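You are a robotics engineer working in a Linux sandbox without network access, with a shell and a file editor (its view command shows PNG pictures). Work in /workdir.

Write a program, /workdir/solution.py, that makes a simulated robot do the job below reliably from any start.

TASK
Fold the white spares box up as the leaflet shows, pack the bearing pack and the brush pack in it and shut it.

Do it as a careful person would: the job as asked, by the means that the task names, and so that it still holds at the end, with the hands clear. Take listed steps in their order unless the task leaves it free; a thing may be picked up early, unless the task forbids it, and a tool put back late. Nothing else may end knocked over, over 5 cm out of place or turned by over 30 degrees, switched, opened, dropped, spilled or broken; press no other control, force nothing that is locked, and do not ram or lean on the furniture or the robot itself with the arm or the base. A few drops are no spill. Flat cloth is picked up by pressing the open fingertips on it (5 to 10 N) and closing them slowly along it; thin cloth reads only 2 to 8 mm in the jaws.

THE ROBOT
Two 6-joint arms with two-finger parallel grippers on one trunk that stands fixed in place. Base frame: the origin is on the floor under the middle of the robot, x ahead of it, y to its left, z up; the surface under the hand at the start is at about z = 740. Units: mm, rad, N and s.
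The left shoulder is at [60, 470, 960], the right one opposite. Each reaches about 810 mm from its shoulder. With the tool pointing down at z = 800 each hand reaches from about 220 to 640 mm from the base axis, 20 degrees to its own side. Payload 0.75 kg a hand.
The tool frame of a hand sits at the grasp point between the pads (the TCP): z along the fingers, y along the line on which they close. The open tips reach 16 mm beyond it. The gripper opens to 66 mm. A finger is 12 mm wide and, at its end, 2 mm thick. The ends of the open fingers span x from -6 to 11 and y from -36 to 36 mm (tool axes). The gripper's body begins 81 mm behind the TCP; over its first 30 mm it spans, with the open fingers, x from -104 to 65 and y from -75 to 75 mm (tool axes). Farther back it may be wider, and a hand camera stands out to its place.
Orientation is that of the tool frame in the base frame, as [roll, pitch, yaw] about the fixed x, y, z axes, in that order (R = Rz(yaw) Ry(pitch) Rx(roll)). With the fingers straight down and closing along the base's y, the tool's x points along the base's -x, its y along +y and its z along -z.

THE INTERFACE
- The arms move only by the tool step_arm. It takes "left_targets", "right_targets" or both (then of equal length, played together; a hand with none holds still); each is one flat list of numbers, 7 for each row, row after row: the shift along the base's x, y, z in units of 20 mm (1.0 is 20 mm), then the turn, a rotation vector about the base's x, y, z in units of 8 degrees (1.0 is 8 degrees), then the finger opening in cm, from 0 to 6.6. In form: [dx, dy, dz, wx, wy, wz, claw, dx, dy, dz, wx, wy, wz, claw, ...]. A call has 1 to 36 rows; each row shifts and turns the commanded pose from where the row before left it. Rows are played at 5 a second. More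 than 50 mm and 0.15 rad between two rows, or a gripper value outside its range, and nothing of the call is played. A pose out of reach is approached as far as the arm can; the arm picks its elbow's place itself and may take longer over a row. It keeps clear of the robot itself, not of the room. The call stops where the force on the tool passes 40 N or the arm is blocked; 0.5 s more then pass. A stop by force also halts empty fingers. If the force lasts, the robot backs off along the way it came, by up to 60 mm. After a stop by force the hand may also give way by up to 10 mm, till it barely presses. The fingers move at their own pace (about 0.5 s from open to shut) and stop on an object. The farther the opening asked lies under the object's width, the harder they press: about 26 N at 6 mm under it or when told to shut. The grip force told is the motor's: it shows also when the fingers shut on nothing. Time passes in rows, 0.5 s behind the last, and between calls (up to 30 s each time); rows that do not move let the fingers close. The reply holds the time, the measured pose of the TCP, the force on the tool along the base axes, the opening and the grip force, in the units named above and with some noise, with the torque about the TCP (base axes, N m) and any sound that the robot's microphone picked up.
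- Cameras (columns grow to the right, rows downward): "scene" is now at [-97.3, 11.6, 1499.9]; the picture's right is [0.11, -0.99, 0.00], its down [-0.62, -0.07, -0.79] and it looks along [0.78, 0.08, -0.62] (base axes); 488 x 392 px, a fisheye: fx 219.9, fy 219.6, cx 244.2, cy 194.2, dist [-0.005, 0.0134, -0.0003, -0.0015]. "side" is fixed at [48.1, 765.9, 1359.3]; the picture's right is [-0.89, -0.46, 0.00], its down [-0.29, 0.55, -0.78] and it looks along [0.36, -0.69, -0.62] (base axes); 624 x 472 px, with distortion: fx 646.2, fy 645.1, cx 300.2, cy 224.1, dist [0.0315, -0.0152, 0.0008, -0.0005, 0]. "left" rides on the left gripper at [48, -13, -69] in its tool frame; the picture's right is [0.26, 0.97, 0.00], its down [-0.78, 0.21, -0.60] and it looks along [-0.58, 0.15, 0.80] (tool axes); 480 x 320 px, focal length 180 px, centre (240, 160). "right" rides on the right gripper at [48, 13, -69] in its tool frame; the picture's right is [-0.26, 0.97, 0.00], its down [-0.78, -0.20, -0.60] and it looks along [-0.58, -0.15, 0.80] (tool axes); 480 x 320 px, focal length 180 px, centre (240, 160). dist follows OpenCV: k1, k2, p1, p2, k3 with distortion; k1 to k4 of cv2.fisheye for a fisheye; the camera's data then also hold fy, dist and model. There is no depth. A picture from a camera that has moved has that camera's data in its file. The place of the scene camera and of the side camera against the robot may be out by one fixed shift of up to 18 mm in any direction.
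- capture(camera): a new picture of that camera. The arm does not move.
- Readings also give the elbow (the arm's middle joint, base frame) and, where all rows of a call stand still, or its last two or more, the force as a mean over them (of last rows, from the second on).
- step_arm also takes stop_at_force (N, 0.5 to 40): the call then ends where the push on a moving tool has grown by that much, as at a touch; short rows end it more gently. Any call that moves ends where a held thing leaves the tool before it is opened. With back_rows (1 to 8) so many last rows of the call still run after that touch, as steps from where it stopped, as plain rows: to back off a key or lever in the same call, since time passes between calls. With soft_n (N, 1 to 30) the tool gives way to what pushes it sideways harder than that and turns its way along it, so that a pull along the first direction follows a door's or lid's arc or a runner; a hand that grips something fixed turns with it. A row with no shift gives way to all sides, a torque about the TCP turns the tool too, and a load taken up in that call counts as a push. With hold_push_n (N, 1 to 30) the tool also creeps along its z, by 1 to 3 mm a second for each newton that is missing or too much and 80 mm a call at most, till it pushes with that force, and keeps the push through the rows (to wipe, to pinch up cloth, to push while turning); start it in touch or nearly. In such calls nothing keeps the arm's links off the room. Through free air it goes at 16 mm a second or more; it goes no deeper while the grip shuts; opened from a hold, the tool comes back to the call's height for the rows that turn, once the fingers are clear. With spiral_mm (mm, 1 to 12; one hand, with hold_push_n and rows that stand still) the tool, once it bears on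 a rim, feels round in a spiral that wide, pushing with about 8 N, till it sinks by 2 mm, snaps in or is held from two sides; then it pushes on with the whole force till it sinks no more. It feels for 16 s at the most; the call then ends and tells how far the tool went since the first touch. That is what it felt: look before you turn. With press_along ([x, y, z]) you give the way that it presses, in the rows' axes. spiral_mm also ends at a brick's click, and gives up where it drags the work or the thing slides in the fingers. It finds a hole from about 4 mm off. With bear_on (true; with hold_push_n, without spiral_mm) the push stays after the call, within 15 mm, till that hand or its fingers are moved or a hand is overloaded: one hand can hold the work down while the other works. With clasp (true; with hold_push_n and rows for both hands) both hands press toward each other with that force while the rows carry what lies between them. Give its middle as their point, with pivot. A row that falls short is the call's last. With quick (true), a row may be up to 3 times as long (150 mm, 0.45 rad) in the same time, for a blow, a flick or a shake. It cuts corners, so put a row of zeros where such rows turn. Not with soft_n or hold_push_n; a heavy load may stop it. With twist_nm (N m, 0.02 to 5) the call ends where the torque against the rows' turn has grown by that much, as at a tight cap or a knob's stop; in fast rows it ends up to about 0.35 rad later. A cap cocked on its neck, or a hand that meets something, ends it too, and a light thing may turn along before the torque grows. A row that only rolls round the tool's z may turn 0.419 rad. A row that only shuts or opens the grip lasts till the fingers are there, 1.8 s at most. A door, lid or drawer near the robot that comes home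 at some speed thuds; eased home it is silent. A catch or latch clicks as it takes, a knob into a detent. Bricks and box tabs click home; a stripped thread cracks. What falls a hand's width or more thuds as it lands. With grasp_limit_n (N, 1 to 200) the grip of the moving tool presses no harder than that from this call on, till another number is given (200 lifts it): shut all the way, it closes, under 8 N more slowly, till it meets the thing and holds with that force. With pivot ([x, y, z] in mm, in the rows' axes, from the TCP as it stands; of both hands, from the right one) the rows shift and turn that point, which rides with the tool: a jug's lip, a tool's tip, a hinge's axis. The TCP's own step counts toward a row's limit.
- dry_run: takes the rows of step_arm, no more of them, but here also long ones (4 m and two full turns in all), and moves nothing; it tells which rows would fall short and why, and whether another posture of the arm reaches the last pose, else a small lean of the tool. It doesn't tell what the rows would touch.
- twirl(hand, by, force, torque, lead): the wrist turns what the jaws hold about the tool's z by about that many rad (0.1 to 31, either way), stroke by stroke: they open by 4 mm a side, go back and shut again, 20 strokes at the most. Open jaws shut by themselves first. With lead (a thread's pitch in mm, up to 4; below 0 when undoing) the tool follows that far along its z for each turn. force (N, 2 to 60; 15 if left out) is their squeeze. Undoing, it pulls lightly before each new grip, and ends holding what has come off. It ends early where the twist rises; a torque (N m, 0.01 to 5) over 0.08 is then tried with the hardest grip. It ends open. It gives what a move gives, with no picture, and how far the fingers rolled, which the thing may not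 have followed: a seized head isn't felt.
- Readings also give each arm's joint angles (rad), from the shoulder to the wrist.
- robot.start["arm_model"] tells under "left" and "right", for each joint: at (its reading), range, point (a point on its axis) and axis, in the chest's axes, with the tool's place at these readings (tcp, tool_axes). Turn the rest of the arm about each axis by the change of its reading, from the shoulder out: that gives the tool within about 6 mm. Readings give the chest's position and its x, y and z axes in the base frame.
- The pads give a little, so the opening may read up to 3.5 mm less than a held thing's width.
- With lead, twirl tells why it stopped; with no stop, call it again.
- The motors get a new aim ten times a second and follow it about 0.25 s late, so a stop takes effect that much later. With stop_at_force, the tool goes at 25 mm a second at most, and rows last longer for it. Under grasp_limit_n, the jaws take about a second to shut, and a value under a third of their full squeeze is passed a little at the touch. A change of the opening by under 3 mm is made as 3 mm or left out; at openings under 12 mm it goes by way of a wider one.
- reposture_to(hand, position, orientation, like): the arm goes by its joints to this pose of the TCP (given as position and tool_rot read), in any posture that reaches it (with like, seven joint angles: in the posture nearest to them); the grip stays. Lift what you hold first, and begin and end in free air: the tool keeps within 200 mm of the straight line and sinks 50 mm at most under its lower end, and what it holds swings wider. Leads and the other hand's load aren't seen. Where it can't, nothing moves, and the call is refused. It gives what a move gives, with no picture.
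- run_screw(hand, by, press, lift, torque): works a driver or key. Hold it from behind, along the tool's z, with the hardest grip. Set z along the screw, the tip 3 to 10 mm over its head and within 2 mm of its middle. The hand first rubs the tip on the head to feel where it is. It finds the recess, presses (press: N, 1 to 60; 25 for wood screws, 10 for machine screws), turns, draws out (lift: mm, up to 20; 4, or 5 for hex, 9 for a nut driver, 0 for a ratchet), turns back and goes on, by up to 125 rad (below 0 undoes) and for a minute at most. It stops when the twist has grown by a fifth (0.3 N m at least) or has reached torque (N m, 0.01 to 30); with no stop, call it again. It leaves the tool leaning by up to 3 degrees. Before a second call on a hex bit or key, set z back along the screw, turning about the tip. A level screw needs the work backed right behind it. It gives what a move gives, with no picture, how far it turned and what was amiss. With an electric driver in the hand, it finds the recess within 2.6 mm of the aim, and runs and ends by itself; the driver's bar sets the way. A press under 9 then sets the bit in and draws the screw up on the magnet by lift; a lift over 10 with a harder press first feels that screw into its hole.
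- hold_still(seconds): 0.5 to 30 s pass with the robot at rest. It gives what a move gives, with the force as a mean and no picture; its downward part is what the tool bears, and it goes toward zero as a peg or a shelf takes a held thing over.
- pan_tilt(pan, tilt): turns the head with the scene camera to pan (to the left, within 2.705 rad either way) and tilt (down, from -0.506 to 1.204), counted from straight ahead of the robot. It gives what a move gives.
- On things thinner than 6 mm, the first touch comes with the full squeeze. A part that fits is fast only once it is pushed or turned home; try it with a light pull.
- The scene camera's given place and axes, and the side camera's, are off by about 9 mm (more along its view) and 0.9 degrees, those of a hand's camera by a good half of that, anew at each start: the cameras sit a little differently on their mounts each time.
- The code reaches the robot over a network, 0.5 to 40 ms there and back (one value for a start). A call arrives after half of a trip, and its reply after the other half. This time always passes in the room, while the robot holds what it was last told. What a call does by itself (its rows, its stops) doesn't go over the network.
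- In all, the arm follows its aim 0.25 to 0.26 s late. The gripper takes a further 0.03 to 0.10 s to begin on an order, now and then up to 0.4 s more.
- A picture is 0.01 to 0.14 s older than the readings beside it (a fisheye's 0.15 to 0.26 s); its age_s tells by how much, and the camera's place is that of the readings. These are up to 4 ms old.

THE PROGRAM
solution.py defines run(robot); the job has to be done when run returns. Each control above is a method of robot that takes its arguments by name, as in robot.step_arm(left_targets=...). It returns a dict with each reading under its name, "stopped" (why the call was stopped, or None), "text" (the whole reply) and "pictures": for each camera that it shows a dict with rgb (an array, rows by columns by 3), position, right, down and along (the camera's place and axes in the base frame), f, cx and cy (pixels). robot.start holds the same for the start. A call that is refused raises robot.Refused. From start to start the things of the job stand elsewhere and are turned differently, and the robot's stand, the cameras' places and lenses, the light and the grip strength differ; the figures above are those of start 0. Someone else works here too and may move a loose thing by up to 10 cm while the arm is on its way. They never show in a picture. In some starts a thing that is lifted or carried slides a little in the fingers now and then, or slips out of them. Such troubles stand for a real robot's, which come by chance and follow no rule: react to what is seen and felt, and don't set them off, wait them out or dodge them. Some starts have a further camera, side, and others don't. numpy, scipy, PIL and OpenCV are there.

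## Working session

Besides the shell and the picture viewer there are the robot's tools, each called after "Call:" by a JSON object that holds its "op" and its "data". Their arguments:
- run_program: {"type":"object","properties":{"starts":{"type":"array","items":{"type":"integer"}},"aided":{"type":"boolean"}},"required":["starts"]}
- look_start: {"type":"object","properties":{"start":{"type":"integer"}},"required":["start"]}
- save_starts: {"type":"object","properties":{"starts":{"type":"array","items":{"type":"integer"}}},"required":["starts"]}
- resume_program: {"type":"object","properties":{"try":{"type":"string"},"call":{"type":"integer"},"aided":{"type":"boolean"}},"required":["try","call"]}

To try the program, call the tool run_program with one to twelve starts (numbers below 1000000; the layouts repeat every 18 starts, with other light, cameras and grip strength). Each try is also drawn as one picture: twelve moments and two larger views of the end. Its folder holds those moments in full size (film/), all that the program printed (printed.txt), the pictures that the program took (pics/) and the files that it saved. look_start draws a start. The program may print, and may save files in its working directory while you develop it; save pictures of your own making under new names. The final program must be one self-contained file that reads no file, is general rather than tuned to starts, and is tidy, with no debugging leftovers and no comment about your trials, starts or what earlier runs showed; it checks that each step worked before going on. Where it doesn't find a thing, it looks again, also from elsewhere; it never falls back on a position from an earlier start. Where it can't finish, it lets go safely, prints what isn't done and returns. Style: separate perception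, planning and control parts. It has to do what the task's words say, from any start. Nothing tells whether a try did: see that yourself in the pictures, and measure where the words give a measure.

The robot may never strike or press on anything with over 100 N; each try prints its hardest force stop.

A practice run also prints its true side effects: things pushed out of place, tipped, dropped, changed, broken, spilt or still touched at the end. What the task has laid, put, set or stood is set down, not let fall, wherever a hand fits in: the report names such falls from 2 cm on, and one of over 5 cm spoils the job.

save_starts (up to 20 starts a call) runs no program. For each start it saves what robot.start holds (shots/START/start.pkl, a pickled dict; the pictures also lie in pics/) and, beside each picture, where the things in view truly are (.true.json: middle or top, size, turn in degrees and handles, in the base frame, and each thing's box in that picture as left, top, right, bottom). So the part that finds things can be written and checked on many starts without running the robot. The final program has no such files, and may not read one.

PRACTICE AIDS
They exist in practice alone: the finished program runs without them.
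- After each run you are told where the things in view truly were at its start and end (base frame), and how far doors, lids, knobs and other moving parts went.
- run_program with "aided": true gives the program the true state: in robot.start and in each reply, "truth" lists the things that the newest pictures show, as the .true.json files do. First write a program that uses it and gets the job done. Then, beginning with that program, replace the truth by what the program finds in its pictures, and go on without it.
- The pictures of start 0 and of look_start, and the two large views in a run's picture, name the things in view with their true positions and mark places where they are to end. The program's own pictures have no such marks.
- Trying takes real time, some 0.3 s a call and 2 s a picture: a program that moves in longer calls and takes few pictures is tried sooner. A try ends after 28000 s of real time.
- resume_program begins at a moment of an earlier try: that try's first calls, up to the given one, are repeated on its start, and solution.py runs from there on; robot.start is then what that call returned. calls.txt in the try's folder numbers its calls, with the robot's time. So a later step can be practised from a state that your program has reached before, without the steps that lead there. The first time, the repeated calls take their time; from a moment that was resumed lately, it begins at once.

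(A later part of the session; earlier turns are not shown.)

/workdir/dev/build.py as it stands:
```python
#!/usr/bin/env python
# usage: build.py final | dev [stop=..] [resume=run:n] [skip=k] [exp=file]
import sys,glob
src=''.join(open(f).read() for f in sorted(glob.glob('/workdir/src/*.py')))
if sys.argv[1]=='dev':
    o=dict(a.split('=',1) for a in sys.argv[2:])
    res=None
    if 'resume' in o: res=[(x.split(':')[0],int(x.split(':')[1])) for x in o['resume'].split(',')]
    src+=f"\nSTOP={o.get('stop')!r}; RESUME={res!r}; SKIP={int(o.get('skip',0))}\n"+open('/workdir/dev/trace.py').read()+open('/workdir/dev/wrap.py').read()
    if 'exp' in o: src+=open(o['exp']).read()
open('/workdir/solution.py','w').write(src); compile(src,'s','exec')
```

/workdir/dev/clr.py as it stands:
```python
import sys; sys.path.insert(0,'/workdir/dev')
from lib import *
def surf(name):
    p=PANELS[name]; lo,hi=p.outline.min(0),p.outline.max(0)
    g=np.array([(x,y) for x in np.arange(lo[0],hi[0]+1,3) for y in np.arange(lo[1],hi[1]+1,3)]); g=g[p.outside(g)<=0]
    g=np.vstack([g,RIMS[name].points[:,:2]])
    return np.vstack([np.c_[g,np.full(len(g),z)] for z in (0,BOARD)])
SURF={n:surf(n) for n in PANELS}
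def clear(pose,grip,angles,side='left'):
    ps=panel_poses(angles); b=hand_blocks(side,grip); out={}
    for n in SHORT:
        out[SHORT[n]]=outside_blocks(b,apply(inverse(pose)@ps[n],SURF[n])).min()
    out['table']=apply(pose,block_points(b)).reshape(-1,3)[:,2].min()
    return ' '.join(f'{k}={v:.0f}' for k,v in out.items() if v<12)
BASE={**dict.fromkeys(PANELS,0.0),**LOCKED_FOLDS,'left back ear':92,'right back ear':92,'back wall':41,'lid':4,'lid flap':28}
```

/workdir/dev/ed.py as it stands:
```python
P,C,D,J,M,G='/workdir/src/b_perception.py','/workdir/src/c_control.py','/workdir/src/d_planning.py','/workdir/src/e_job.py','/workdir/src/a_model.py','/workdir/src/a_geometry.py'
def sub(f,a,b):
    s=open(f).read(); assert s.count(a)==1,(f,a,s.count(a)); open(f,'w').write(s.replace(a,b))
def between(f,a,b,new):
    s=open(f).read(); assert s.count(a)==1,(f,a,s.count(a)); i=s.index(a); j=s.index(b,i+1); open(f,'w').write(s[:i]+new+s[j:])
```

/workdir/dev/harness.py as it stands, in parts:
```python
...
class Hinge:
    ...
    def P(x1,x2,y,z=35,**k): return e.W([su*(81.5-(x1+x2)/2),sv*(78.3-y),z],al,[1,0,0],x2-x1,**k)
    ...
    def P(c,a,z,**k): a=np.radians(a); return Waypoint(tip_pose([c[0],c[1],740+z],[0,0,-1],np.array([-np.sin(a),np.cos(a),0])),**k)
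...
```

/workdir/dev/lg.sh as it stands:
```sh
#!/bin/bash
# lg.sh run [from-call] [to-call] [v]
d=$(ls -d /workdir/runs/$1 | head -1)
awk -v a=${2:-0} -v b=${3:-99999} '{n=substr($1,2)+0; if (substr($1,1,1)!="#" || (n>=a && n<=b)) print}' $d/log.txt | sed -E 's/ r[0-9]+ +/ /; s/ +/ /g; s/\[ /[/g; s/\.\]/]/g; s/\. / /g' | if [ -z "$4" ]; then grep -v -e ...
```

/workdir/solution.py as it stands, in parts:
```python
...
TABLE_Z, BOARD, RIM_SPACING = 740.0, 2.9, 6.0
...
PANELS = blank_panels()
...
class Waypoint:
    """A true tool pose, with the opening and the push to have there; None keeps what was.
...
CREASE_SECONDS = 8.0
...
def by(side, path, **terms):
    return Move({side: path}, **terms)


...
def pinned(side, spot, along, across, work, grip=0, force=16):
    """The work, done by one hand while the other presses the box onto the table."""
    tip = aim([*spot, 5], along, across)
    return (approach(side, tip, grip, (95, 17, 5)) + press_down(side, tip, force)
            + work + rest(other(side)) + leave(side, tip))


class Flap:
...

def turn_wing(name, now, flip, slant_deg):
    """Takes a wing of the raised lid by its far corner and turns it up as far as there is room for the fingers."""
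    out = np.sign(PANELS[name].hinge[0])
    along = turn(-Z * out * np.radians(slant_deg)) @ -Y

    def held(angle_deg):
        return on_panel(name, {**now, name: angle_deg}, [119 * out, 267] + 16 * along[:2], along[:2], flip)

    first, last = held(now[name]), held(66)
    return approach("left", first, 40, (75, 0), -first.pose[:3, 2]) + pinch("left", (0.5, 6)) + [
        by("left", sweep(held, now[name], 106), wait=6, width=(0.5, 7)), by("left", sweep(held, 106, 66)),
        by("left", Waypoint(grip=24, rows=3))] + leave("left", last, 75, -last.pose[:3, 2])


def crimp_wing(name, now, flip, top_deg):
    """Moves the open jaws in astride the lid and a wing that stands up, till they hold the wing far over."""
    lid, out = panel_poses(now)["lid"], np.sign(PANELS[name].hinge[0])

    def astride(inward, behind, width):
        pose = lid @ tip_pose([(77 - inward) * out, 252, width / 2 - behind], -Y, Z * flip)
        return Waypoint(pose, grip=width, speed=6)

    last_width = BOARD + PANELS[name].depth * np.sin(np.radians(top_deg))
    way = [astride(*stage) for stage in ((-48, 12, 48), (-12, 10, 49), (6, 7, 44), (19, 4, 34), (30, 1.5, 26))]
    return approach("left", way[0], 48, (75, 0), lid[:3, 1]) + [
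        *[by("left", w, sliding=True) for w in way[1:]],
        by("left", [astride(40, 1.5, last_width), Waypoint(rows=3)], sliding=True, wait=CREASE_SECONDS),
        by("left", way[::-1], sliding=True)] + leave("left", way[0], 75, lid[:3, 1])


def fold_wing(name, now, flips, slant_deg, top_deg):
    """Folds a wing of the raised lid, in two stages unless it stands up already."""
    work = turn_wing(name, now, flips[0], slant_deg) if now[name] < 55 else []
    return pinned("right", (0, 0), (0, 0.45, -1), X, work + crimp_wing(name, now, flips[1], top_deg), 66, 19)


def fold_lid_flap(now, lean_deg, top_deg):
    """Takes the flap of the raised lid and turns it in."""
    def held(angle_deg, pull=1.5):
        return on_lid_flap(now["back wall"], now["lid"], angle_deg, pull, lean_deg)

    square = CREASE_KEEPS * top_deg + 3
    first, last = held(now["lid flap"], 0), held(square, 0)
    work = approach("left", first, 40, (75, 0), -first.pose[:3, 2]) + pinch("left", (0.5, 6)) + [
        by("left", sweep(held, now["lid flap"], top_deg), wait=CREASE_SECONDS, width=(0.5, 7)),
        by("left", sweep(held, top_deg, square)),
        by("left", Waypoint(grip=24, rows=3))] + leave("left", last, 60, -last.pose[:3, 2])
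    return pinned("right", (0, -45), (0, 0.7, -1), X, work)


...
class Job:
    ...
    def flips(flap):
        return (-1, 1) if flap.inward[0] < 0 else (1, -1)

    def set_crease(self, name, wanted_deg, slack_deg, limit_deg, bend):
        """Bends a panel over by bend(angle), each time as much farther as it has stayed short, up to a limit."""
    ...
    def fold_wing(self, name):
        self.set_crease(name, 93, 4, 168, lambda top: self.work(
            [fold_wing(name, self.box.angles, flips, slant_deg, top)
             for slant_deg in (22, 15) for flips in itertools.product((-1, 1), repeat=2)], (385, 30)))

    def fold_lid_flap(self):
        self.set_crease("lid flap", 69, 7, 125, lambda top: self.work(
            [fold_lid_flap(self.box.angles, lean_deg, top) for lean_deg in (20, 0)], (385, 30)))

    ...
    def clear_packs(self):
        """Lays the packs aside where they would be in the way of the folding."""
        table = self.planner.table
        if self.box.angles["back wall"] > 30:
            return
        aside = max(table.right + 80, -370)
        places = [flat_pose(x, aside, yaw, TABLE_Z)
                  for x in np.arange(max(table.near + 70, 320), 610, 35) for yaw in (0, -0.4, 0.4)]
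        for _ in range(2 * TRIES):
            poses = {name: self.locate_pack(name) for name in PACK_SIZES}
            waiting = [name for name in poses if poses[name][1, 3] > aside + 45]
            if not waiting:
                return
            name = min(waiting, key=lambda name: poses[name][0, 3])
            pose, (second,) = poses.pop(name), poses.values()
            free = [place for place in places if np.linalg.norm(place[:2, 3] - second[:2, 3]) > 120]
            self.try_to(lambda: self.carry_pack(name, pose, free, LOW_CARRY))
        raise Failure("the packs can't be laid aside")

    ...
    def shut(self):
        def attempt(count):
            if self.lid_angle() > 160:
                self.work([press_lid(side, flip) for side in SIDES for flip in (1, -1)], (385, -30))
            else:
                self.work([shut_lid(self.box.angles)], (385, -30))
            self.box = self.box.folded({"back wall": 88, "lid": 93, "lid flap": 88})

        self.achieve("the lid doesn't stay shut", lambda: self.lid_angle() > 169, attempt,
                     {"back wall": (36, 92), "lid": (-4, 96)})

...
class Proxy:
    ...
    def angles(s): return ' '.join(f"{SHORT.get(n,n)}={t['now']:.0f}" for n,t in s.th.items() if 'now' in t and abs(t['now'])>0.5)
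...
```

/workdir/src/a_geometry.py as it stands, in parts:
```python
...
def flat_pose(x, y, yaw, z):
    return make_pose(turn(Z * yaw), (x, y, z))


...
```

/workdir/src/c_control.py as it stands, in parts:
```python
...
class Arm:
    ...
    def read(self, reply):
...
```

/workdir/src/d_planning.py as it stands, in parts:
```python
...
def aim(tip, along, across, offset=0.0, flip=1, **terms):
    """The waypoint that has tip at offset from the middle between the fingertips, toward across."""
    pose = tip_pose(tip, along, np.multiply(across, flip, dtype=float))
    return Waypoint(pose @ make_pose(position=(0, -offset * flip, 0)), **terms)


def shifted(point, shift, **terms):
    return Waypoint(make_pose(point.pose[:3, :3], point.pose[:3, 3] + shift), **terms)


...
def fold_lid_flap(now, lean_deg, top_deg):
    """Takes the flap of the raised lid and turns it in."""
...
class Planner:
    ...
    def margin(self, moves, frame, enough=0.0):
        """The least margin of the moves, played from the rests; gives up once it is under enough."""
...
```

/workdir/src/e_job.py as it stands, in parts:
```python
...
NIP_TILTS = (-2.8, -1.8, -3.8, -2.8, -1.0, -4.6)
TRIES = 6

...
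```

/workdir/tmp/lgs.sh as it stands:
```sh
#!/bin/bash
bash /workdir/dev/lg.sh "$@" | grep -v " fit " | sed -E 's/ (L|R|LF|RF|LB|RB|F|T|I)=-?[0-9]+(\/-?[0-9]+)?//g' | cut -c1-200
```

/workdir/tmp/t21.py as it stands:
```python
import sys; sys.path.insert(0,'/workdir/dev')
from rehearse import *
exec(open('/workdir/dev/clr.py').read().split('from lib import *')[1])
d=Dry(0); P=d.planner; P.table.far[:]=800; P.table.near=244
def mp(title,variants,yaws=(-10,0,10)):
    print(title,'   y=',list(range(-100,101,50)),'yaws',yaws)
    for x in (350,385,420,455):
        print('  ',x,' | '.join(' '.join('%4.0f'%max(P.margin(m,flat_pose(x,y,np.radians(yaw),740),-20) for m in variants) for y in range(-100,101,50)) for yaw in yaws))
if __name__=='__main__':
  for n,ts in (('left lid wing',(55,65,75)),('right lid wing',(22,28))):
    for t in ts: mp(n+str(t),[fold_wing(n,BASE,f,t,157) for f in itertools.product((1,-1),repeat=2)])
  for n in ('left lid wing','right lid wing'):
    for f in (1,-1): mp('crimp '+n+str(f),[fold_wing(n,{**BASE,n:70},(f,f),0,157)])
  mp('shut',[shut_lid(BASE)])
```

```bash
cd /workdir && tmp/lgs.sh 061_start120 420 600 v | grep -v -e CHECKPOINT -e "free r tip.-[0-9][0-9]" | head -170
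```

```text
#421 t803 -- work 
#422 t805 free l tip[-93.2 393 249.3] lag[0.3 -2.4 4.1] F[0 -0 -3] w65.7 | 
#423 t809 free r tip[1.2 -1.1 100.9] lag[1.2 -1.1 0.9] F[-5 -4 1] w65.7 | 
#424 t809 >> confirm right cpu0.1 (395.7,9.0,738.9,-0.2) err [-4.1 0 -1.1 -0.2] B=38/40 D=6/4 K=29/29
#425 t810 free r tip[1.2 -0.5 22.6] lag[1.2 -0.5 0.6] F[-3 -3 2] w65.7 | 
#426 t811 free r tip[0.3 0.4 9.7] lag[0.3 0.4 -0.3] F[-5 -6 2] w65.7 | 
#427 t812 TOUCH r tip[-0.1 0.6 3 ] lag[-0.1 0.6 -2 ] F[0 -2 18] w65.7 | B=40 D=4 K=29 
#428 t813 TOUCH r tip[0 0.7 2.8] lag[0 0.7 -2.2] F[1 -1 24] w65.7 | B=40 D=4 K=29 
#429 t816 free l tip[-134.4 262.5 164.5] lag[-0.1 0.3 1.6] F[4 0 -2] w39.4 | 
#430 t816 >> confirm left cpu0.1 (395.9,6.1,738.9,-0.2) err [-4.3 -3.3 -1.1 -0.1] B=38/40 D=6/4 K=29/29
#431 t818 free l tip[-115.3 210.1 108 ] lag[-0.4 0.9 -5.4] F[-3 3 0] w39.4 | 
#432 t819 TOUCH l tip[-114.4 209.3 107 ] lag[0.4 0.1 -6.4] F[-2 4 1] w2.0 | B=34 D=8 K=29 
#433 t823 TOUCH l tip[-68.2 184.1 139.1] lag[-1.6 -0.2 -0.9] F[-9 3 1] w1.8 | B=40 LW=106 D=4 K=28 
#435 t831 TOUCH l tip[-92.5 185.2 138.8] lag[-0.1 -0.4 0.1] F[7 -7 -6] w1.8 | B=42 LW=66 D=1 K=28 
#436 t832 TOUCH l tip[-92.8 185.7 141.5] lag[-0.4 0.1 2.8] F[2 -2 -3] w23.7 | B=41 LW=61 D=1 K=28 
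#437 t834 free l tip[-99.4 225 204.4] lag[0.9 -1.5 3.3] F[-0 0 -2] w23.7 | 
#438 t838 free l tip[-125.4 257.8 169.6] lag[-0.4 0.7 -3.1] F[1 -1 2] w46.7 | 
#439 t838 >> confirm left cpu0.1 (394.3,8.0,738.9,-1.1) err [-4.5 -4.2 -1.1 -0.4] B=38/41 D=6/1 K=29/28 LW=0/61
#440 t839 free l tip[-124.1 204 122.9] lag[0.9 1.7 1.5] F[-4 2 1] w46.7 | 
#441 t841 TOUCH l tip[-90.6 200.2 121.4] lag[-1.6 -0.4 -1.9] F[-6 1 2] w49.8 | B=39 LW=90 D=3 K=28 
#442 t842 TOUCH l tip[-74 199.7 122 ] lag[-3 -0.6 -1.7] F[-7 0 2] w43.8 | B=38 LW=112 D=4 K=28 
#443 t844 TOUCH l tip[-60.2 201.4 120.6] lag[-2.2 -0.3 -1.6] F[-4 1 1] w33.7 | B=41 LW=129 D=-2 K=28 
#444 t845 TOUCH l tip[-51.4 202 119.3] lag[-4.4 -0.7 -1.7] F[-8 2 2] w24.2 | B=41 LW=145 K=29 
#445 t847 TOUCH l tip[-40.7 204.5 117 ] lag[-3.7 0.4 -2.6] F[-8 4 3] w20.7 | B=43 LW=152 D=-4 K=28 
#447 t860 TOUCH l tip[-124.5 202.4 123.6] lag[0.5 0.1 2.1] F[4 -2 -2] w49.3 | B=40 LW=87 D=-1 K=28 
#448 t861 free l tip[-124.7 255.1 173.7] lag[0.3 -2.1 1 ] F[-1 -1 -3] w49.3 | 
#449 t863 free l tip[-103.6 390.4 246.5] lag[-1.5 0.4 1.4] F[0 0 -4] w49.3 | 
#450 t865 free r tip[-0.5 0.3 94.4] lag[-0.5 0.3 -0.6] F[0 -1 -3] w65.7 | 
#452 t871 free l tip[-69.7 144.6 210.7] lag[0.8 2.3 -4.8] F[-3 3 -1] w64.4 | 
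#454 t874 free l tip[-113.7 387.4 247.1] lag[-0.2 -0.3 2 ] F[4 -1 1] w64.4 | 
#456 t878 >> look cpu1.7 (396.5,8.5,738.9,-2.4) err [-4.9 -1.1 -1.1 0 ] B=40/40 D=-1/-1 K=28/28 LW=87/87
#458 t884 free l tip[-72.1 145.3 210 ] lag[0.8 2.3 -4.3] F[-2 3 -0] w64.4 | 
#460 t887 free l tip[-113.2 384.5 248.6] lag[-0.1 -2.5 3.5] F[3 -2 2] w64.4 | 
#462 t890 >> look cpu1.3 (396.9,7.1,738.9,-2.4) err [-4.5 -2.5 -1.1 0.1] B=40/40 D=-2/-1 K=28/28 LW=87/87
#462 t890 -- work 
#463 t897 free r tip[-0.3 -0.8 101.9] lag[-0.3 -0.8 1.9] F[-4 -5 -0] w65.7 | 
#464 t897 >> confirm right cpu0.1 (397.5,6.6,738.9,-2.5) err [-3.9 -3 -1.1 -0 ] B=40/40 D=-2/-1 K=28/28 LW=87/87
#465 t898 free r tip[0.5 0.7 25.4] lag[0.5 0.7 3.4] F[0 1 2] w65.7 | 
#466 t899 free r tip[-1.2 -0.7 9 ] lag[-1.2 -0.7 -1 ] F[-3 -3 2] w65.7 | 
#467 t900 TOUCH r tip[-0.6 -0.6 3.2] lag[-0.6 -0.6 -1.8] F[-4 -4 19] w65.7 | B=40 LW=87 D=-1 K=28 
#468 t901 TOUCH r tip[-0.7 -0.7 3.1] lag[-0.7 -0.7 -1.9] F[-3 -4 20] w65.7 | B=40 LW=87 D=-1 K=28 
#469 t904 free l tip[-125.8 266.7 161.6] lag[-0.8 0.5 -2 ] F[1 -1 3] w49.3 | 
#470 t904 >> confirm left cpu0.1 (398.5,7.1,738.9,-2.6) err [-3.5 -3.1 -1.1 0.2] B=40/40 D=-2/-1 K=28/28 LW=87/87
#471 t905 free l tip[-125.1 207.6 117.8] lag[-0.1 0.1 0.9] F[-2 2 2] w49.3 | 
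#472 t907 TOUCH l tip[-89.4 205.8 117.8] lag[-0.4 -0.1 -1.1] F[-5 1 0] w49.4 | B=40 LW=90 D=-1 K=28 
#473 t908 TOUCH l tip[-71.5 204.7 118.6] lag[-0.5 -0.9 -0.7] F[-4 1 1] w43.4 | B=40 LW=114 D=-1 K=28 
#474 t910 TOUCH l tip[-59.2 206 116.8] lag[-1.2 -0.8 -0.9] F[-6 0 1] w33.8 | B=38 LW=131 D=-1 K=28 
#475 t911 TOUCH l tip[-49.5 207.7 115.4] lag[-2.5 -0.1 -1.2] F[-6 2 -0] w26.1 | B=40 LW=145 D=-2 K=26 
#476 t913 TOUCH l tip[-39.2 210.3 112.7] lag[-2.2 -0.1 -0.5] F[-6 1 1] w16.6 | B=40 LW=161 D=-2 K=26 
#478 t925 TOUCH l tip[-123.4 209 120 ] lag[1.6 1.5 3.1] F[4 1 -3] w48.0 | B=38 LW=96 D=-2 K=26 
#479 t927 free l tip[-123.7 264.8 166 ] lag[1.3 -1.4 2.5] F[-1 -1 -4] w48.0 | 
#480 t929 free l tip[-114.4 389 247.1] lag[1.6 0.9 2 ] F[1 1 -4] w48.0 | 
#481 t931 free r tip[0 -2.9 89.4] lag[0 -2.9 -5.6] F[-1 -2 -3] w65.7 | 
#483 t937 free l tip[-72.5 145.1 209 ] lag[-0.3 2.2 -5.2] F[-3 3 -1] w66.0 | 
#485 t940 free l tip[-104 386.6 247.2] lag[0.4 -1.1 2.1] F[4 -2 1] w66.0 | 
#487 t944 >> look cpu1.7 (396.0,10.7,738.9,-1.2) err [-4.8 -1.5 -1.1 0.2] B=39/38 D=-3/-2 K=28/26 LW=95/96
#488 t946 -- work 
#489 t951 free r tip[-0.2 0.1 102.2] lag[-0.2 0.1 2.2] F[-6 -5 1] w65.7 | 
#490 t951 >> confirm right cpu0.1 (397.2,8.9,738.9,-1.1) err [-3.6 -3.3 -1.1 0.3] B=39/38 D=-3/-2 K=28/26 LW=95/96
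#491 t952 free r tip[0.9 -1.2 22.4] lag[0.9 -1.2 0.4] F[2 2 3] w65.7 | 
#492 t953 free r tip[-1.1 -3.7 6.6] lag[-1.1 -3.7 -3.4] F[-5 -5 2] w65.7 | 
#493 t954 TOUCH r tip[0.9 -1.5 3.3] lag[0.9 -1.5 -1.7] F[-3 -5 13] w65.9 | B=38 LW=96 D=-2 K=26 
#494 t955 TOUCH r tip[1 -1.1 2.8] lag[1 -1.1 -2.2] F[-3 -6 25] w65.9 | B=38 LW=96 D=-2 K=26 
#495 t958 free l tip[141.8 272.5 147 ] lag[0.7 -1.3 1.7] F[-9 -1 1] w39.3 | 
#496 t958 >> confirm left cpu0.1 (397.2,8.9,738.9,-1.1) err [-4.2 -3.9 -1.1 0.5] B=39/38 D=-3/-2 K=28/26 LW=95/96
#497 t960 free l tip[112.4 218.2 104.5] lag[-0.6 0.5 0.3] F[8 -0 -3] w39.3 | 
#498 t961 TOUCH l tip[112.2 217.7 104.6] lag[-0.8 0 0.4] F[4 -0 -1] w1.8 | B=38 LW=96 D=-2 K=26 
#499 t965 TOUCH l tip[67.7 197.6 132.4] lag[0.7 0.3 0.2] F[8 -1 -2] w2.0 | B=38 LW=96 D=-1 RW=106 K=26 
#501 t973 TOUCH l tip[90.9 199.7 130.8] lag[-0.8 1.4 0 ] F[-8 3 2] w1.8 | B=38 LW=96 D=-1 RW=65 K=26 
#502 t975 TOUCH l tip[92.1 197.9 130 ] lag[0.4 -0.4 -0.7] F[-4 1 -0] w23.7 | B=38 LW=96 D=-1 RW=61 K=26 
#503 t976 free l tip[102.1 238.3 191.5] lag[-1 -0.9 -1.1] F[-0 -0 -2] w23.7 | 
#504 t979 free l tip[123.7 272.2 154.7] lag[-1.3 0.4 -2.3] F[1 1 1] w47.7 | 
#505 t979 >> confirm left cpu0.1 (397.2,8.9,738.9,-1.1) err [-4.4 -5.1 -1.1 0.1] B=39/38 D=-3/-1 K=28/26 LW=95/96 RW=0/61
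#506 t980 free l tip[124 211.9 113 ] lag[-1 0.6 0.4] F[-5 1 2] w47.7 | 
#507 t982 TOUCH l tip[92.6 211 117.1] lag[3.6 1.1 2.5] F[8 1 -2] w47.7 | B=38 LW=96 D=-1 RW=88 K=28 
#508 t984 TOUCH l tip[74.9 211.2 117.5] lag[3.9 1.7 2.4] F[9 -1 -5] w44.6 | B=38 LW=96 D=-1 RW=112 K=28 
#509 t985 TOUCH l tip[62.6 213 117.1] lag[4.6 2.3 3.6] F[8 -0 -3] w33.9 | B=38 LW=96 D=-2 RW=128 K=28 
#510 t986 TOUCH l tip[53.2 214.5 116 ] lag[6.2 2.9 3.7] F[9 -0 -2] w25.4 | B=39 LW=96 D=-2 RW=144 K=28 
#511 t988 TOUCH l tip[41 214.8 114.8] lag[4 2 4.2] F[6 1 -2] w21.8 | B=40 LW=96 D=-2 RW=155 K=27 
#513 t1001 TOUCH l tip[125.7 209.8 113.6] lag[0.7 -1.5 0.9] F[-6 0 0] w49.5 | B=34 LW=96 RW=91 K=29 
#514 t1002 free l tip[126.8 270.1 159.4] lag[1.8 -1.7 2.4] F[-1 -0 -3] w49.5 | 
#515 t1004 free l tip[-103.8 389 245.7] lag[0.9 -0.2 0.6] F[4 -1 1] w49.5 | 
#516 t1006 free r tip[2.3 -1.2 90 ] lag[2.3 -1.2 -5 ] F[-1 -1 -4] w65.7 | 
#518 t1014 free l tip[-39.6 164.4 190.2] lag[-1.4 2.3 -6.5] F[1 -0 3] w63.4 | 
#520 t1018 free l tip[-117.2 381.3 249.3] lag[1 -0.2 4.2] F[0 -0 -4] w63.4 | 
#522 t1027 free r tip[-2.7 42.2 214.8] lag[0.6 0.6 0.5] F[-5 -7 -2] w65.7 | 
#523 t1027 >> look cpu1.5 (399.1,13.0,738.9,-2.8) err [-4.3 -0.8 -1.1 0.5] B=36/35 D=-2/-1 K=27/29 LW=95/96 RW=91/91
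#524 t1029 -- work 
#526 t1041 free r tip[1 -44.7 99.1] lag[1 0.3 -0.9] F[4 4 -3] w0.0 | 
#527 t1041 >> confirm right cpu0.0 (399.1,13.0,738.9,-2.8) err [-4.3 -0.8 -1.1 0.5] B=36/35 D=-2/-1 K=27/29 LW=95/96 RW=91/91
#528 t1042 free r tip[2.1 -39.9 36.7] lag[2.1 5.1 14.7] F[-6 -3 14] w0.0 | 
#528 t1042 FAIL in work : the right hand met something
#528 t1042 -- let_go 
#529 t1043 TOUCH l tip[-116.6 381.9 252.5] lag[1.5 0.3 7.4] F[1 -1 0] w63.4 r tip[3.4 -37.7 35.4] lag[3.4 7.3 13.4] F[-4 -2 19] w0.0 | B=35 LW=96 D=-1 RW=91 K=29 
#530 t1044 TOUCH r tip[3.5 -37.7 35 ] lag[3.5 7.3 13 ] F[-7 -3 18] w0.0 | B=35 LW=96 D=-1 RW=91 K=29 
#531 t1046 free r tip[-4.3 -82 97.2] lag[-7 -13 -32.7] F[4 5 -3] w0.0 | 
#533 t1052 free l tip[-112.4 224.2 260.6] lag[-0.2 1.3 1.5] F[4 -2 2] w63.4 | 
#535 t1056 free l tip[-110.8 399.2 241.9] lag[0.4 -3.6 -3.2] F[-4 -0 -1] w63.4 | 
#538 t1065 >> look cpu1.1 (391.7,-6.2,738.9,-2.7) err [-4.5 -0.6 -1.1 0.3] B=35/35 D=-1/-2 K=28/29 LW=96/96 RW=91/91
#541 t1078 free l tip[-107.8 230.1 259.8] lag[0.5 2.2 1.6] F[4 -4 1] w63.4 | 
#543 t1082 free l tip[-112 401.8 241.9] lag[-0 -1.5 -3.2] F[-3 0 -2] w63.4 | 
#546 t1091 >> look cpu1.1 (391.4,-6.7,738.9,-2.8) err [-4.8 -1.1 -1.1 0.2] B=35/35 D=-1/-2 K=28/29 LW=96/96 RW=91/91
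#546 t1091 -- work 
#548 t1105 free r tip[-0.3 -45.6 98.1] lag[-0.3 -0.6 -1.9] F[4 5 -2] w0.0 | 
#549 t1105 >> confirm right cpu0.0 (391.4,-6.7,738.9,-2.8) err [-4.8 -1.1 -1.1 0.2] B=35/35 D=-1/-2 K=28/29 LW=96/96 RW=91/91
#550 t1106 free r tip[3.5 -40.7 37.2] lag[3.5 4.3 15.2] F[-6 -3 14] w0.0 | 
#550 t1106 FAIL in work : the right hand met something
#550 t1106 -- let_go 
#551 t1107 TOUCH l tip[-110.3 401.7 243.4] lag[0.5 -0.2 -1.7] F[-1 -0 -2] w63.4 r tip[4.5 -38.8 36.3] lag[4.5 6.2 14.3] F[-5 -2 19] w0.0 | B=35 LW=96 D=-2 RW=91 K=29 
#552 t1108 TOUCH r tip[4.6 -38.6 36.2] lag[4.6 6.4 14.2] F[-4 -2 18] w0.0 | B=35 LW=96 D=-2 RW=91 K=29 
#553 t1109 free r tip[-4.1 -82.3 97.2] lag[-7.8 -12.3 -34 ] F[4 3 -3] w0.0 | 
#555 t1116 free l tip[-108.3 231.5 261.5] lag[0 3.5 3.4] F[4 -3 2] w63.4 | 
#557 t1120 free l tip[-109.7 417.3 242.4] lag[0.9 -3 -2.8] F[-4 1 -2] w63.4 | 
#560 t1129 >> look cpu1.2 (385.8,-24.7,738.9,-3.3) err [-4.4 -0.9 -1.1 0.2] B=34/35 K=28/29 LW=96/96 RW=91/91
#563 t1142 free l tip[-107.1 234.2 261.1] lag[-1 3.6 3.1] F[4 -3 1] w63.4 | 
#565 t1144 free l tip[-110.7 417.4 242.8] lag[-0.2 -4.1 -2.4] F[-3 0 -2] w63.4 | 
#568 t1154 >> look cpu1.2 (385.9,-25.0,738.9,-3.2) err [-4.3 -1.2 -1.1 0.3] B=34/35 K=28/29 LW=96/96 RW=91/91
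#568 t1154 FAIL in fold_lid_flap : the lid flap doesn't stay up: the right hand met something
#568 t1154 -- let_go 
#569 t1156 TOUCH l tip[-109 417.8 244.3] lag[0.7 -1.7 -0.8] F[-0 -0 -1] w63.4 r tip[-29.8 45 292.2] lag[-0.2 0.8 0.2] F[-4 -8 -3] w66.0 | B=35 LW=96 D=-2 RW=91 K=29 
#571 t1165 >> end (385.9,-25.0,738.9,-3.2) err [-4.2 -1.3 -1.1 0.2] B=34/35 K=28/29 LW=96/96 RW=91/91
```

```bash
cd /workdir && cat > tmp/t22.py <<'EOF'
exec(open('/workdir/tmp/t21.py').read().split("if __name__")[0])
import types
G=fold_lid_flap.__globals__; _p=G['pinned']
B0={**BASE,'left lid wing':93,'right lid wing':93}
for spot,al,g in (((0,0),(0,0.45,-1),66),((0,15),(0,0.37,-1),0),((0,-5),(0,0.6,-1),0),((0,5),(0,0.7,-1),0),((0,5),(0,0.7,-1),66),((0,-15),(0,0.5,-1),0)):
    print(spot,al,g,[clear(shifted(aim([*spot,5],al,X),h*Z).pose,g,B0,'right') for h in (0,30)])
    G['pinned']=lambda side,s,a,ac,work,*r:_p(side,spot,al,ac,work,g)
    for w,l in ((35,-2),(41,4)):
        A={**B0,'back wall':w,'lid':l}
        print('   ',w,l,' | '.join(' '.join('%4.0f'%P.margin(fold_lid_flap(A,lean,116),flat_pose(x,y,np.radians(-2),740),-20) for x,y in ((385,-30),(385,10),(400,10),(385,40))) for lean in (20,28)))
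EOF
python tmp/t22.py
```

```text
(0, 0) (0, 0.45, -1) 66 ['table=2', '']
    35 -2    9   14   15   17 |  -12   -8   -6   -4
    41 4   14   24   24   23 |   12    9    9    8
(0, 15) (0, 0.37, -1) 0 ['table=2', '']
    35 -2    9   14   15   16 |  -12   -8   -6   -4
    41 4    1    1    1    1 |   12    9    9    8
(0, -5) (0, 0.6, -1) 0 ['LF=10 RF=10 F=9 T=3 I=3 table=1', '']
    35 -2    9   14   15   17 |  -12   -8   -6   -4
    41 4   14   24   24   27 |   12    9    9    8
(0, 5) (0, 0.7, -1) 0 ['L=10 R=11 F=7 T=6 I=5 table=1', '']
    35 -2    9   14   15   17 |  -12   -8   -6   -4
    41 4   14   20   24   23 |   12    9    9    8
(0, 5) (0, 0.7, -1) 66 ['L=10 R=11 LF=9 RF=9 F=7 T=6 I=5 table=1', '']
    35 -2    9   14   15   17 |  -12   -8   -6   -4
    41 4   14   20   24   23 |   12    9    9    8
(0, -15) (0, 0.5, -1) 0 ['LF=7 RF=7 F=6 T=1 I=-0 table=2', '']
    35 -2    9   14   15   17 |  -12   -8   -6   -4
    41 4   14   24   24   27 |   12    9    9    8
```

```bash
cd /workdir && cat > tmp/e65.py <<'EOF'
import sys; sys.path.insert(0,'/workdir/dev')
from ed import *
sub(D,'''    return pinned("right", (0, 0), (0, 0.45, -1), X, work + crimp_wing(name, now, flips[1], top_deg), 66, 19)''','''    return steadied(work + crimp_wing(name, now, flips[1], top_deg))''')
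sub(D,'''    return pinned("right", (0, -45), (0, 0.7, -1), X, work)''','''    return steadied(work)''')
sub(D,'''def turn_wing(''','''def steadied(work):
    """Work on the raised lid, while the open right fingers keep the box from tipping and turning."""
    return pinned("right", (0, 0), (0, 0.45, -1), X, work, 66, 19)


def turn_wing(''')
sub(D,'last_width = BOARD + PANELS','last_width = 1 + PANELS')
sub(D,'''        *[by("left", w, sliding=True) for w in way[1:]],
        by("left", [astride(40, 1.5, last_width), Waypoint(rows=3)], sliding=True, wait=CREASE_SECONDS),
''','''        by("left", way[1:], sliding=True),
        by("left", [astride(40, 1.5, last_width), Waypoint(rows=3)], sliding=True, wait=CREASE_SECONDS),
''')
sub(J,'self.set_crease(name, 93, 4, 168,','self.set_crease(name, 95, 6, 168,')
sub(J,'for lean_deg in (20, 0)]','for lean_deg in (20, 10)]')
sub(J,'''if self.box.angles["back wall"] > 30:
            return''','''if self.box.angles["back wall"] > 17:
            return''')
sub(J,'{"back wall": (36, 92), "lid": (-4, 96)}','{"back wall": (26, 92), "lid": (-8, 96)}')
EOF
python tmp/e65.py; grep CHECKPOINT runs/061_start120/log.txt | tail -3; python dev/build.py dev resume=061_start120:524 skip=2;  sed -i 's/^TRIES = 6/TRIES = 3/' solution.py
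```

```text
#421 t803 r5 CHECKPOINT fold_wing left lid wing call 421
#488 t946 r126 CHECKPOINT fold_wing right lid wing call 488
#524 t1029 r194 CHECKPOINT fold_lid_flap  call 524
```

Call:
{"op": "resume_program", "data": {"try": "runs/061_start120", "call": 112, "aided": true}}

```text
start 120: the program ran to its end; ended at 217 s after 28 calls; force stops 1, the hardest at 53 N; side effects: none; picture: runs/062_start120/film.png
truly, at the start (base frame, mm): white spares box middle [424.0, 135.0, 741.0], turned 27.0 degrees; bearing pack middle [322.0, -236.0, 748.0], turned -19.0 degrees; white spares box inside top [423.0, 137.0, 743.0], turned 27.0 degrees; brush pack middle [319.0, -84.0, 748.0], turned -12.0 degrees; white spares box left front ear middle [375.0, -10.0, 741.0], turned to -0.0 degrees (shut 90.0, open 0.0); white spares box left side middle [327.0, 86.0, 741.0], turned to -0.0 degrees (shut 90.0, open 0.0); white spares box left back ear middle [279.0, 182.0, 741.0], turned to 0.0 degrees (shut 90.0, open 0.0); white spares box back wall middle [375.0, 233.0, 741.0], turned to -0.0 degrees (shut 90.0, open 0.0); white spares box inner wall middle [501.0, -17.0, 741.0], turned to -0.0 degrees (shut 90.0, open 0.0); white spares box wall top middle [487.0, 10.0, 741.0], turned to -0.0 degrees (shut 90.0, open 0.0); white spares box front wall middle [473.0, 37.0, 741.0], turned to -0.0 degrees (shut 90.0, open 0.0); white spares box left lid wing middle [239.0, 285.0, 741.0], turned to 0.0 degrees (shut 90.0, open 0.0); white spares box lid middle [329.0, 326.0, 741.0], turned to 0.0 degrees (shut 90.0, open 0.0); white spares box right side middle [522.0, 184.0, 741.0], turned to -0.0 degrees (shut 90.0, open 0.0); white spares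 box right back ear middle [473.0, 280.0, 741.0], turned to 0.0 degrees (shut 90.0, open 0.0); white spares box right lid wing middle [415.0, 373.0, 741.0], turned to 0.0 degrees (shut 90.0, open 0.0)
truly, at the end (base frame, mm): white spares box middle [438.0, 33.0, 742.0], turned 24.0 degrees; bearing pack middle [465.0, -369.0, 748.0], turned 0.0 degrees; white spares box inside top [437.0, 35.0, 743.0], turned 24.0 degrees; brush pack middle [321.0, -371.0, 748.0], turned -1.0 degrees; white spares box lid flap middle [313.0, 320.0, 742.0], turned to 0.0 degrees (shut 90.0, open 0.0); white spares box lid middle [353.0, 229.0, 741.0], turned to 0.0 degrees (shut 90.0, open 0.0); white spares box right lid wing middle [441.0, 271.0, 742.0], turned to 0.1 degrees (shut 90.0, open 0.0); white spares box left lid wing middle [261.0, 193.0, 742.0], turned to 0.1 degrees (shut 90.0, open 0.0); white spares box left back ear middle [318.0, 98.0, 769.0], turned to 1.3 degrees (shut 90.0, open 0.0); white spares box back wall middle [394.0, 133.0, 742.0], turned to -0.0 degrees (shut 90.0, open 0.0); white spares box right back ear middle [495.0, 175.0, 742.0], turned to 0.3 degrees (shut 90.0, open 0.0); white spares box left front ear middle [403.0, -99.0, 769.0], turned to -1.2 degrees (shut 90.0, open 0.0); white spares box inner wall middle [506.0, -123.0, 742.0], turned to -0.0 degrees (shut 90.0, open 0.0); white spares box wall top middle [494.0, -95.0, 742.0], turned to -0.1 degrees (shut 90.0, open 0.0)
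truly, parts that move: white spares box left front ear turns from 90 (shut) to 0 (open) degrees: -0 at the start, -13.3 to -0 on the way, -1.2 at the end; white spares box left side turns from 90 (shut) to 0 (open) degrees: -0 at the start, -0 to 141.1 on the way, 83.5 at the end; white spares box left back ear turns from 90 (shut) to 0 (open) degrees: 0 at the start, -13.3 to 1.3 on the way, 1.3 at the end; white spares box back wall turns from 90 (shut) to 0 (open) degrees: -0 at the start, -0.1 to 0.3 on the way, -0 at the end; white spares box inner wall turns from 90 (shut) to 0 (open) degrees: -0 at the start, -0 to -0 on the way, -0 at the end; white spares box wall top turns from 90 (shut) to 0 (open) degrees: -0 at the start, -0.1 to -0 on the way, -0.1 at the end; white spares box front wall turns from 90 (shut) to 0 (open) degrees: -0 at the start, -0 to 0.3 on the way, 0.2 at the end; white spares box left lid wing turns from 90 (shut) to 0 (open) degrees: 0 at the start, 0 to 0.1 on the way, 0.1 at the end
Not done: folding the box, packing the bearing pack, packing the brush pack, shutting the box, drawing the hands back (the box can't be made out).
```

Call:
{"op": "resume_program", "data": {"try": "runs/061_start120", "call": 524, "aided": true}}

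```text
start 120: the program ran to its end; ended at 1334 s after 129 calls; force stops 0; side effects: none; picture: runs/063_start120/film.png
truly, at the start (base frame, mm): white spares box middle [424.0, 135.0, 741.0], turned 27.0 degrees; bearing pack middle [322.0, -236.0, 748.0], turned -19.0 degrees; white spares box inside top [423.0, 137.0, 743.0], turned 27.0 degrees; brush pack middle [319.0, -84.0, 748.0], turned -12.0 degrees; white spares box left front ear middle [375.0, -10.0, 741.0], turned to -0.0 degrees (shut 90.0, open 0.0); white spares box left side middle [327.0, 86.0, 741.0], turned to -0.0 degrees (shut 90.0, open 0.0); white spares box left back ear middle [279.0, 182.0, 741.0], turned to 0.0 degrees (shut 90.0, open 0.0); white spares box back wall middle [375.0, 233.0, 741.0], turned to -0.0 degrees (shut 90.0, open 0.0); white spares box inner wall middle [501.0, -17.0, 741.0], turned to -0.0 degrees (shut 90.0, open 0.0); white spares box wall top middle [487.0, 10.0, 741.0], turned to -0.0 degrees (shut 90.0, open 0.0); white spares box front wall middle [473.0, 37.0, 741.0], turned to -0.0 degrees (shut 90.0, open 0.0); white spares box left lid wing middle [239.0, 285.0, 741.0], turned to 0.0 degrees (shut 90.0, open 0.0); white spares box lid middle [329.0, 326.0, 741.0], turned to 0.0 degrees (shut 90.0, open 0.0); white spares box right side middle [522.0, 184.0, 741.0], turned to -0.0 degrees (shut 90.0, open 0.0); white spares box right back ear middle [473.0, 280.0, 741.0], turned to 0.0 degrees (shut 90.0, open 0.0); white spares box right lid wing middle [415.0, 373.0, 741.0], turned to 0.0 degrees (shut 90.0, open 0.0)
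truly, at the end (base frame, mm): white spares box middle [388.0, -16.0, 741.0], turned -1.0 degrees; bearing pack middle [389.0, -37.0, 751.0], turned -1.0 degrees; white spares box inside top [388.0, -14.0, 743.0], turned -1.0 degrees; brush pack middle [390.0, 23.0, 751.0], turned -1.0 degrees; white spares box wall top middle [387.0, -94.0, 796.0], turned to 91.4 degrees (shut 90.0, open 0.0); white spares box front wall middle [387.0, -98.0, 769.0], turned to 89.5 degrees (shut 90.0, open 0.0); white spares box inner wall middle [387.0, -91.0, 769.0], turned to 87.9 degrees (shut 90.0, open 0.0); white spares box lid flap middle [387.0, -86.0, 768.0], turned to 85.6 degrees (shut 90.0, open 0.0); white spares box left back ear middle [337.0, 63.0, 769.0], turned to 89.5 degrees (shut 90.0, open 0.0); white spares box back wall middle [390.0, 67.0, 769.0], turned to 87.8 degrees (shut 90.0, open 0.0); white spares box right back ear middle [442.0, 62.0, 769.0], turned to 89.5 degrees (shut 90.0, open 0.0); white spares box left side middle [307.0, -15.0, 769.0], turned to 89.6 degrees (shut 90.0, open 0.0); white spares box lid middle [388.0, -9.0, 794.0], turned to 94.2 degrees (shut 90.0, open 0.0)
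truly, parts that move: white spares box left front ear turns from 90 (shut) to 0 (open) degrees: -0 at the start, -0 to -0 on the way, -0 at the end; white spares box left side turns from 90 (shut) to 0 (open) degrees: -0 at the start, -0 to 89.9 on the way, 89.6 at the end; white spares box left back ear turns from 90 (shut) to 0 (open) degrees: 0 at the start, 0 to 90 on the way, 89.5 at the end; white spares box back wall turns from 90 (shut) to 0 (open) degrees: -0 at the start, -0 to 90.5 on the way, 87.8 at the end; white spares box inner wall turns from 90 (shut) to 0 (open) degrees: -0 at the start, -0 to 87.9 on the way, 87.9 at the end; white spares box wall top turns from 90 (shut) to 0 (open) degrees: -0 at the start, -0 to 92.2 on the way, 91.4 at the end; white spares box front wall turns from 90 (shut) to 0 (open) degrees: -0 at the start, -0 to 89.5 on the way, 89.5 at the end; white spares box left lid wing turns from 90 (shut) to 0 (open) degrees: 0 at the start, 0 to 160.6 on the way, 95.1 at the end
The box is folded, packed and shut.
```

```bash
cd /workdir && tmp/lgs.sh 063_start120 530 700 v | grep -v -e CHECKPOINT -e "free r tip.-[0-9][0-9]" | awk '{n=substr($1,2)+0; if (n<562 || n>615) print}' | head -90
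```

```text
#535 t1040 -- work 
#537 t1049 free r tip[0.8 1.5 100.6] lag[0.8 1.5 0.6] F[-0 1 2] w65.7 | 
#538 t1049 >> confirm right cpu0.1 (399.4,10.8,738.9,-3.1) err [-4 -3 -1.1 0.3] B=36/35 D=-2/-1 K=27/29 LW=95/96 RW=91/91
#539 t1050 free r tip[-0.6 2.3 23.7] lag[-0.6 2.3 1.7] F[1 2 0] w65.7 | 
#540 t1051 free r tip[0.4 1.2 11.3] lag[0.4 1.2 1.3] F[1 1 2] w65.7 | 
#541 t1052 TOUCH r tip[-0.7 -0.2 3.3] lag[-0.7 -0.2 -1.7] F[-1 -1 13] w65.7 | B=35 LW=96 D=-1 RW=91 K=29 
#542 t1053 TOUCH r tip[-0.5 -0 2.5] lag[-0.5 -0 -2.5] F[1 1 33] w65.7 | B=35 LW=96 D=-1 RW=91 K=29 
#543 t1055 free l tip[-28.1 297.7 196.8] lag[-2.5 -0.8 -3.2] F[0 -1 2] w39.5 | 
#544 t1055 >> confirm left cpu0.1 (401.6,11.5,738.9,-3.0) err [-1.8 -2.3 -1.1 0.3] B=36/35 D=-2/-1 K=27/29 LW=95/96 RW=91/91
#545 t1056 free l tip[1.1 265 139.1] lag[1.1 0.8 0.6] F[-4 1 1] w39.5 | 
#546 t1057 TOUCH l tip[2 264.4 138.5] lag[2 0.2 0.1] F[-3 4 2] w1.8 | B=36 LW=96 D=-1 RW=91 K=27 
#547 t1060 TOUCH l tip[2.6 238.3 136.7] lag[2.6 2.6 5.6] F[-3 8 4] w1.8 | B=36 LW=96 D=1 RW=91 K=114 
#549 t1071 TOUCH l tip[2.4 248.7 145.2] lag[2.4 0 4 ] F[6 -4 -2] w1.8 | B=36 LW=96 RW=91 K=70 
#550 t1072 TOUCH l tip[1 250 143.7] lag[1 1.3 2.5] F[4 -4 -0] w24.2 | B=36 LW=96 RW=91 K=67 
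#551 t1074 free l tip[-18.3 231.3 198.2] lag[2.2 -0.7 3.5] F[-0 0 -3] w24.2 | 
#552 t1076 free l tip[-121.6 382.1 246 ] lag[0.2 -0.6 0.9] F[5 -0 1] w24.2 | 
#553 t1077 free r tip[3.9 3.2 101.7] lag[3.9 3.2 6.7] F[-1 -0 -3] w65.7 | 
#555 t1084 free l tip[-112.8 218 258.9] lag[-1.2 1.5 -0.7] F[3 -2 2] w66.0 | 
#557 t1088 free l tip[-119.8 379.8 242.3] lag[0.8 -2.2 -2.8] F[-4 0 -2] w66.0 | 
#560 t1097 >> look cpu1.2 (398.3,12.5,738.9,-3.2) err [-5.3 -1.1 -1.1 -0 ] B=36/36 K=66/67 LW=96/96 RW=91/91
#616 t1222 >> look cpu0.2 (385.5,-35.6,738.9,-0.2) err [-2.9 -4.8 -1.1 0.2] B=35/36 D=-1/-1 K=63/67 LW=95/96 RW=90/91
#619 t1232 >> locate_pack brush pack cpu0.1 -> (388.0,6.0,740.0,-0.2) (385.5,-35.6,738.9,-0.2) err [-2.9 -4.7 -1.1 0.3] B=35/36 D=-1/-1 K=63/67 LW=95/96 RW=90/91 R
#622 t1243 >> is_packed brush pack cpu0.1 (385.5,-35.6,738.9,-0.2) err [-2.9 -4.8 -1.1 0.2] B=35/36 D=-1/-1 K=63/67 LW=95/96 RW=90/91
#623 t1244 -- work 
#626 t1258 free l tip[2.4 330.2 175.5] lag[2.4 1.1 -1.8] F[-3 -1 1] w0.0 | 
#627 t1260 free l tip[-1.3 313.7 77.6] lag[-1.3 -0.4 0.3] F[-4 -0 2] w0.0 | 
#628 t1261 free l tip[-2.5 259.9 76.2] lag[-2.5 0.8 -1.1] F[-3 0 2] w0.0 | 
#629 t1264 free r tip[-3.2 -132.9 124.9] lag[-3.2 -2.9 -5.1] F[-4 -1 2] w0.0 | 
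#630 t1265 free r tip[4.5 -103.5 51.8] lag[4.5 1.5 3.8] F[-4 -2 4] w0.0 | 
#631 t1266 free r tip[1.1 -85.5 45.5] lag[1.1 0 1.5] F[-4 -2 2] w0.0 | 
#632 t1271 TOUCH l tip[1.6 70.3 185.7] lag[1.6 2.1 -0 ] F[-3 5 -0] w0.0 | B=90 LW=96 D=9 RW=91 K=67 
#633 t1274 TOUCH l tip[3.5 -5.9 146.3] lag[3.5 1.2 1.8] F[-4 6 0] w0.0 | B=90 LW=96 D=47 RW=91 K=67 
#634 t1276 TOUCH l tip[3.5 -25.6 123.1] lag[3.5 0.8 3.9] F[-3 6 2] w0.0 | B=90 LW=96 D=62 RW=91 K=67 
#636 t1281 free r tip[-2.1 -129.9 128.8] lag[-2.1 0.1 -1.2] F[3 2 -2] w0.0 | 
#637 t1283 free r tip[0.5 -91.7 124.8] lag[0.5 0.6 0.2] F[-3 -2 2] w0.0 | 
#638 t1285 TOUCH r tip[2.2 -65.8 93.4] lag[2.2 -0.6 0.7] F[-4 -5 3] w0.0 | B=86 LW=96 D=68 RW=91 K=93 
#639 t1286 TOUCH l tip[2.3 -31.5 110.9] lag[2.3 0.7 2.7] F[-4 6 1] w0.0 r tip[2.4 -58.7 78.7] lag[2.4 -0.7 0.7] F[-4 -5 2] w0.0 | B=86 LW=95 D=75 RW=91 K=96 
#640 t1287 TOUCH l tip[2.5 -35.7 102 ] lag[2.5 0.5 3.5] F[-4 5 2] w0.0 r tip[1.6 -55.4 68.1] lag[1.6 -0.4 0.1] F[-3 -5 2] w0.0 | B=87 LW=95 D=80 RW=91 K=96 
#641 t1288 TOUCH l tip[2.9 -37.6 96.5] lag[2.9 0.5 4 ] F[-4 6 1] w0.0 r tip[1.7 -50.9 67.6] lag[1.7 -0.9 0.6] F[-3 -4 2] w0.0 | B=87 LW=95 D=82 RW=91 K=93 
#642 t1288 TOUCH l tip[2.9 -40.6 87.1] lag[2.9 0.1 4.6] F[-4 6 2] w0.0 r tip[-0.5 -56.5 65.9] lag[-0.5 1.5 -0.1] F[5 3 -4] w0.0 | B=88 LW=95 D=85 RW=91 K=92 
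#643 t1290 free r tip[-1.3 -128.6 101.5] lag[-1.3 1.4 1.5] F[4 2 -4] w0.0 | 
#645 t1295 TOUCH l tip[1.6 -44.1 63.9] lag[1.6 -0.6 3.3] F[-3 6 8] w0.0 | B=89 LW=95 D=93 RW=91 K=87 
#647 t1305 free l tip[0.4 -42.7 152.6] lag[0.4 0.7 1 ] F[-1 -0 -3] w0.0 | 
#648 t1309 free l tip[-86.4 434.8 245.5] lag[0.3 -0.6 0.4] F[3 -2 0] w0.0 | 
#651 t1320 >> look cpu3.6 (382.1,-20.4,738.9,-0.9) err [-6.3 -4.6 -1.1 -0 ] B=81/88 D=102/94 K=88/86 LW=95/95 RW=90/91
#653 t1334 >> end (382.1,-20.4,738.9,-0.9) err [-6.3 -4.6 -1.1 -0 ] B=81/88 D=102/94 K=88/86 LW=95/95 RW=90/91
```

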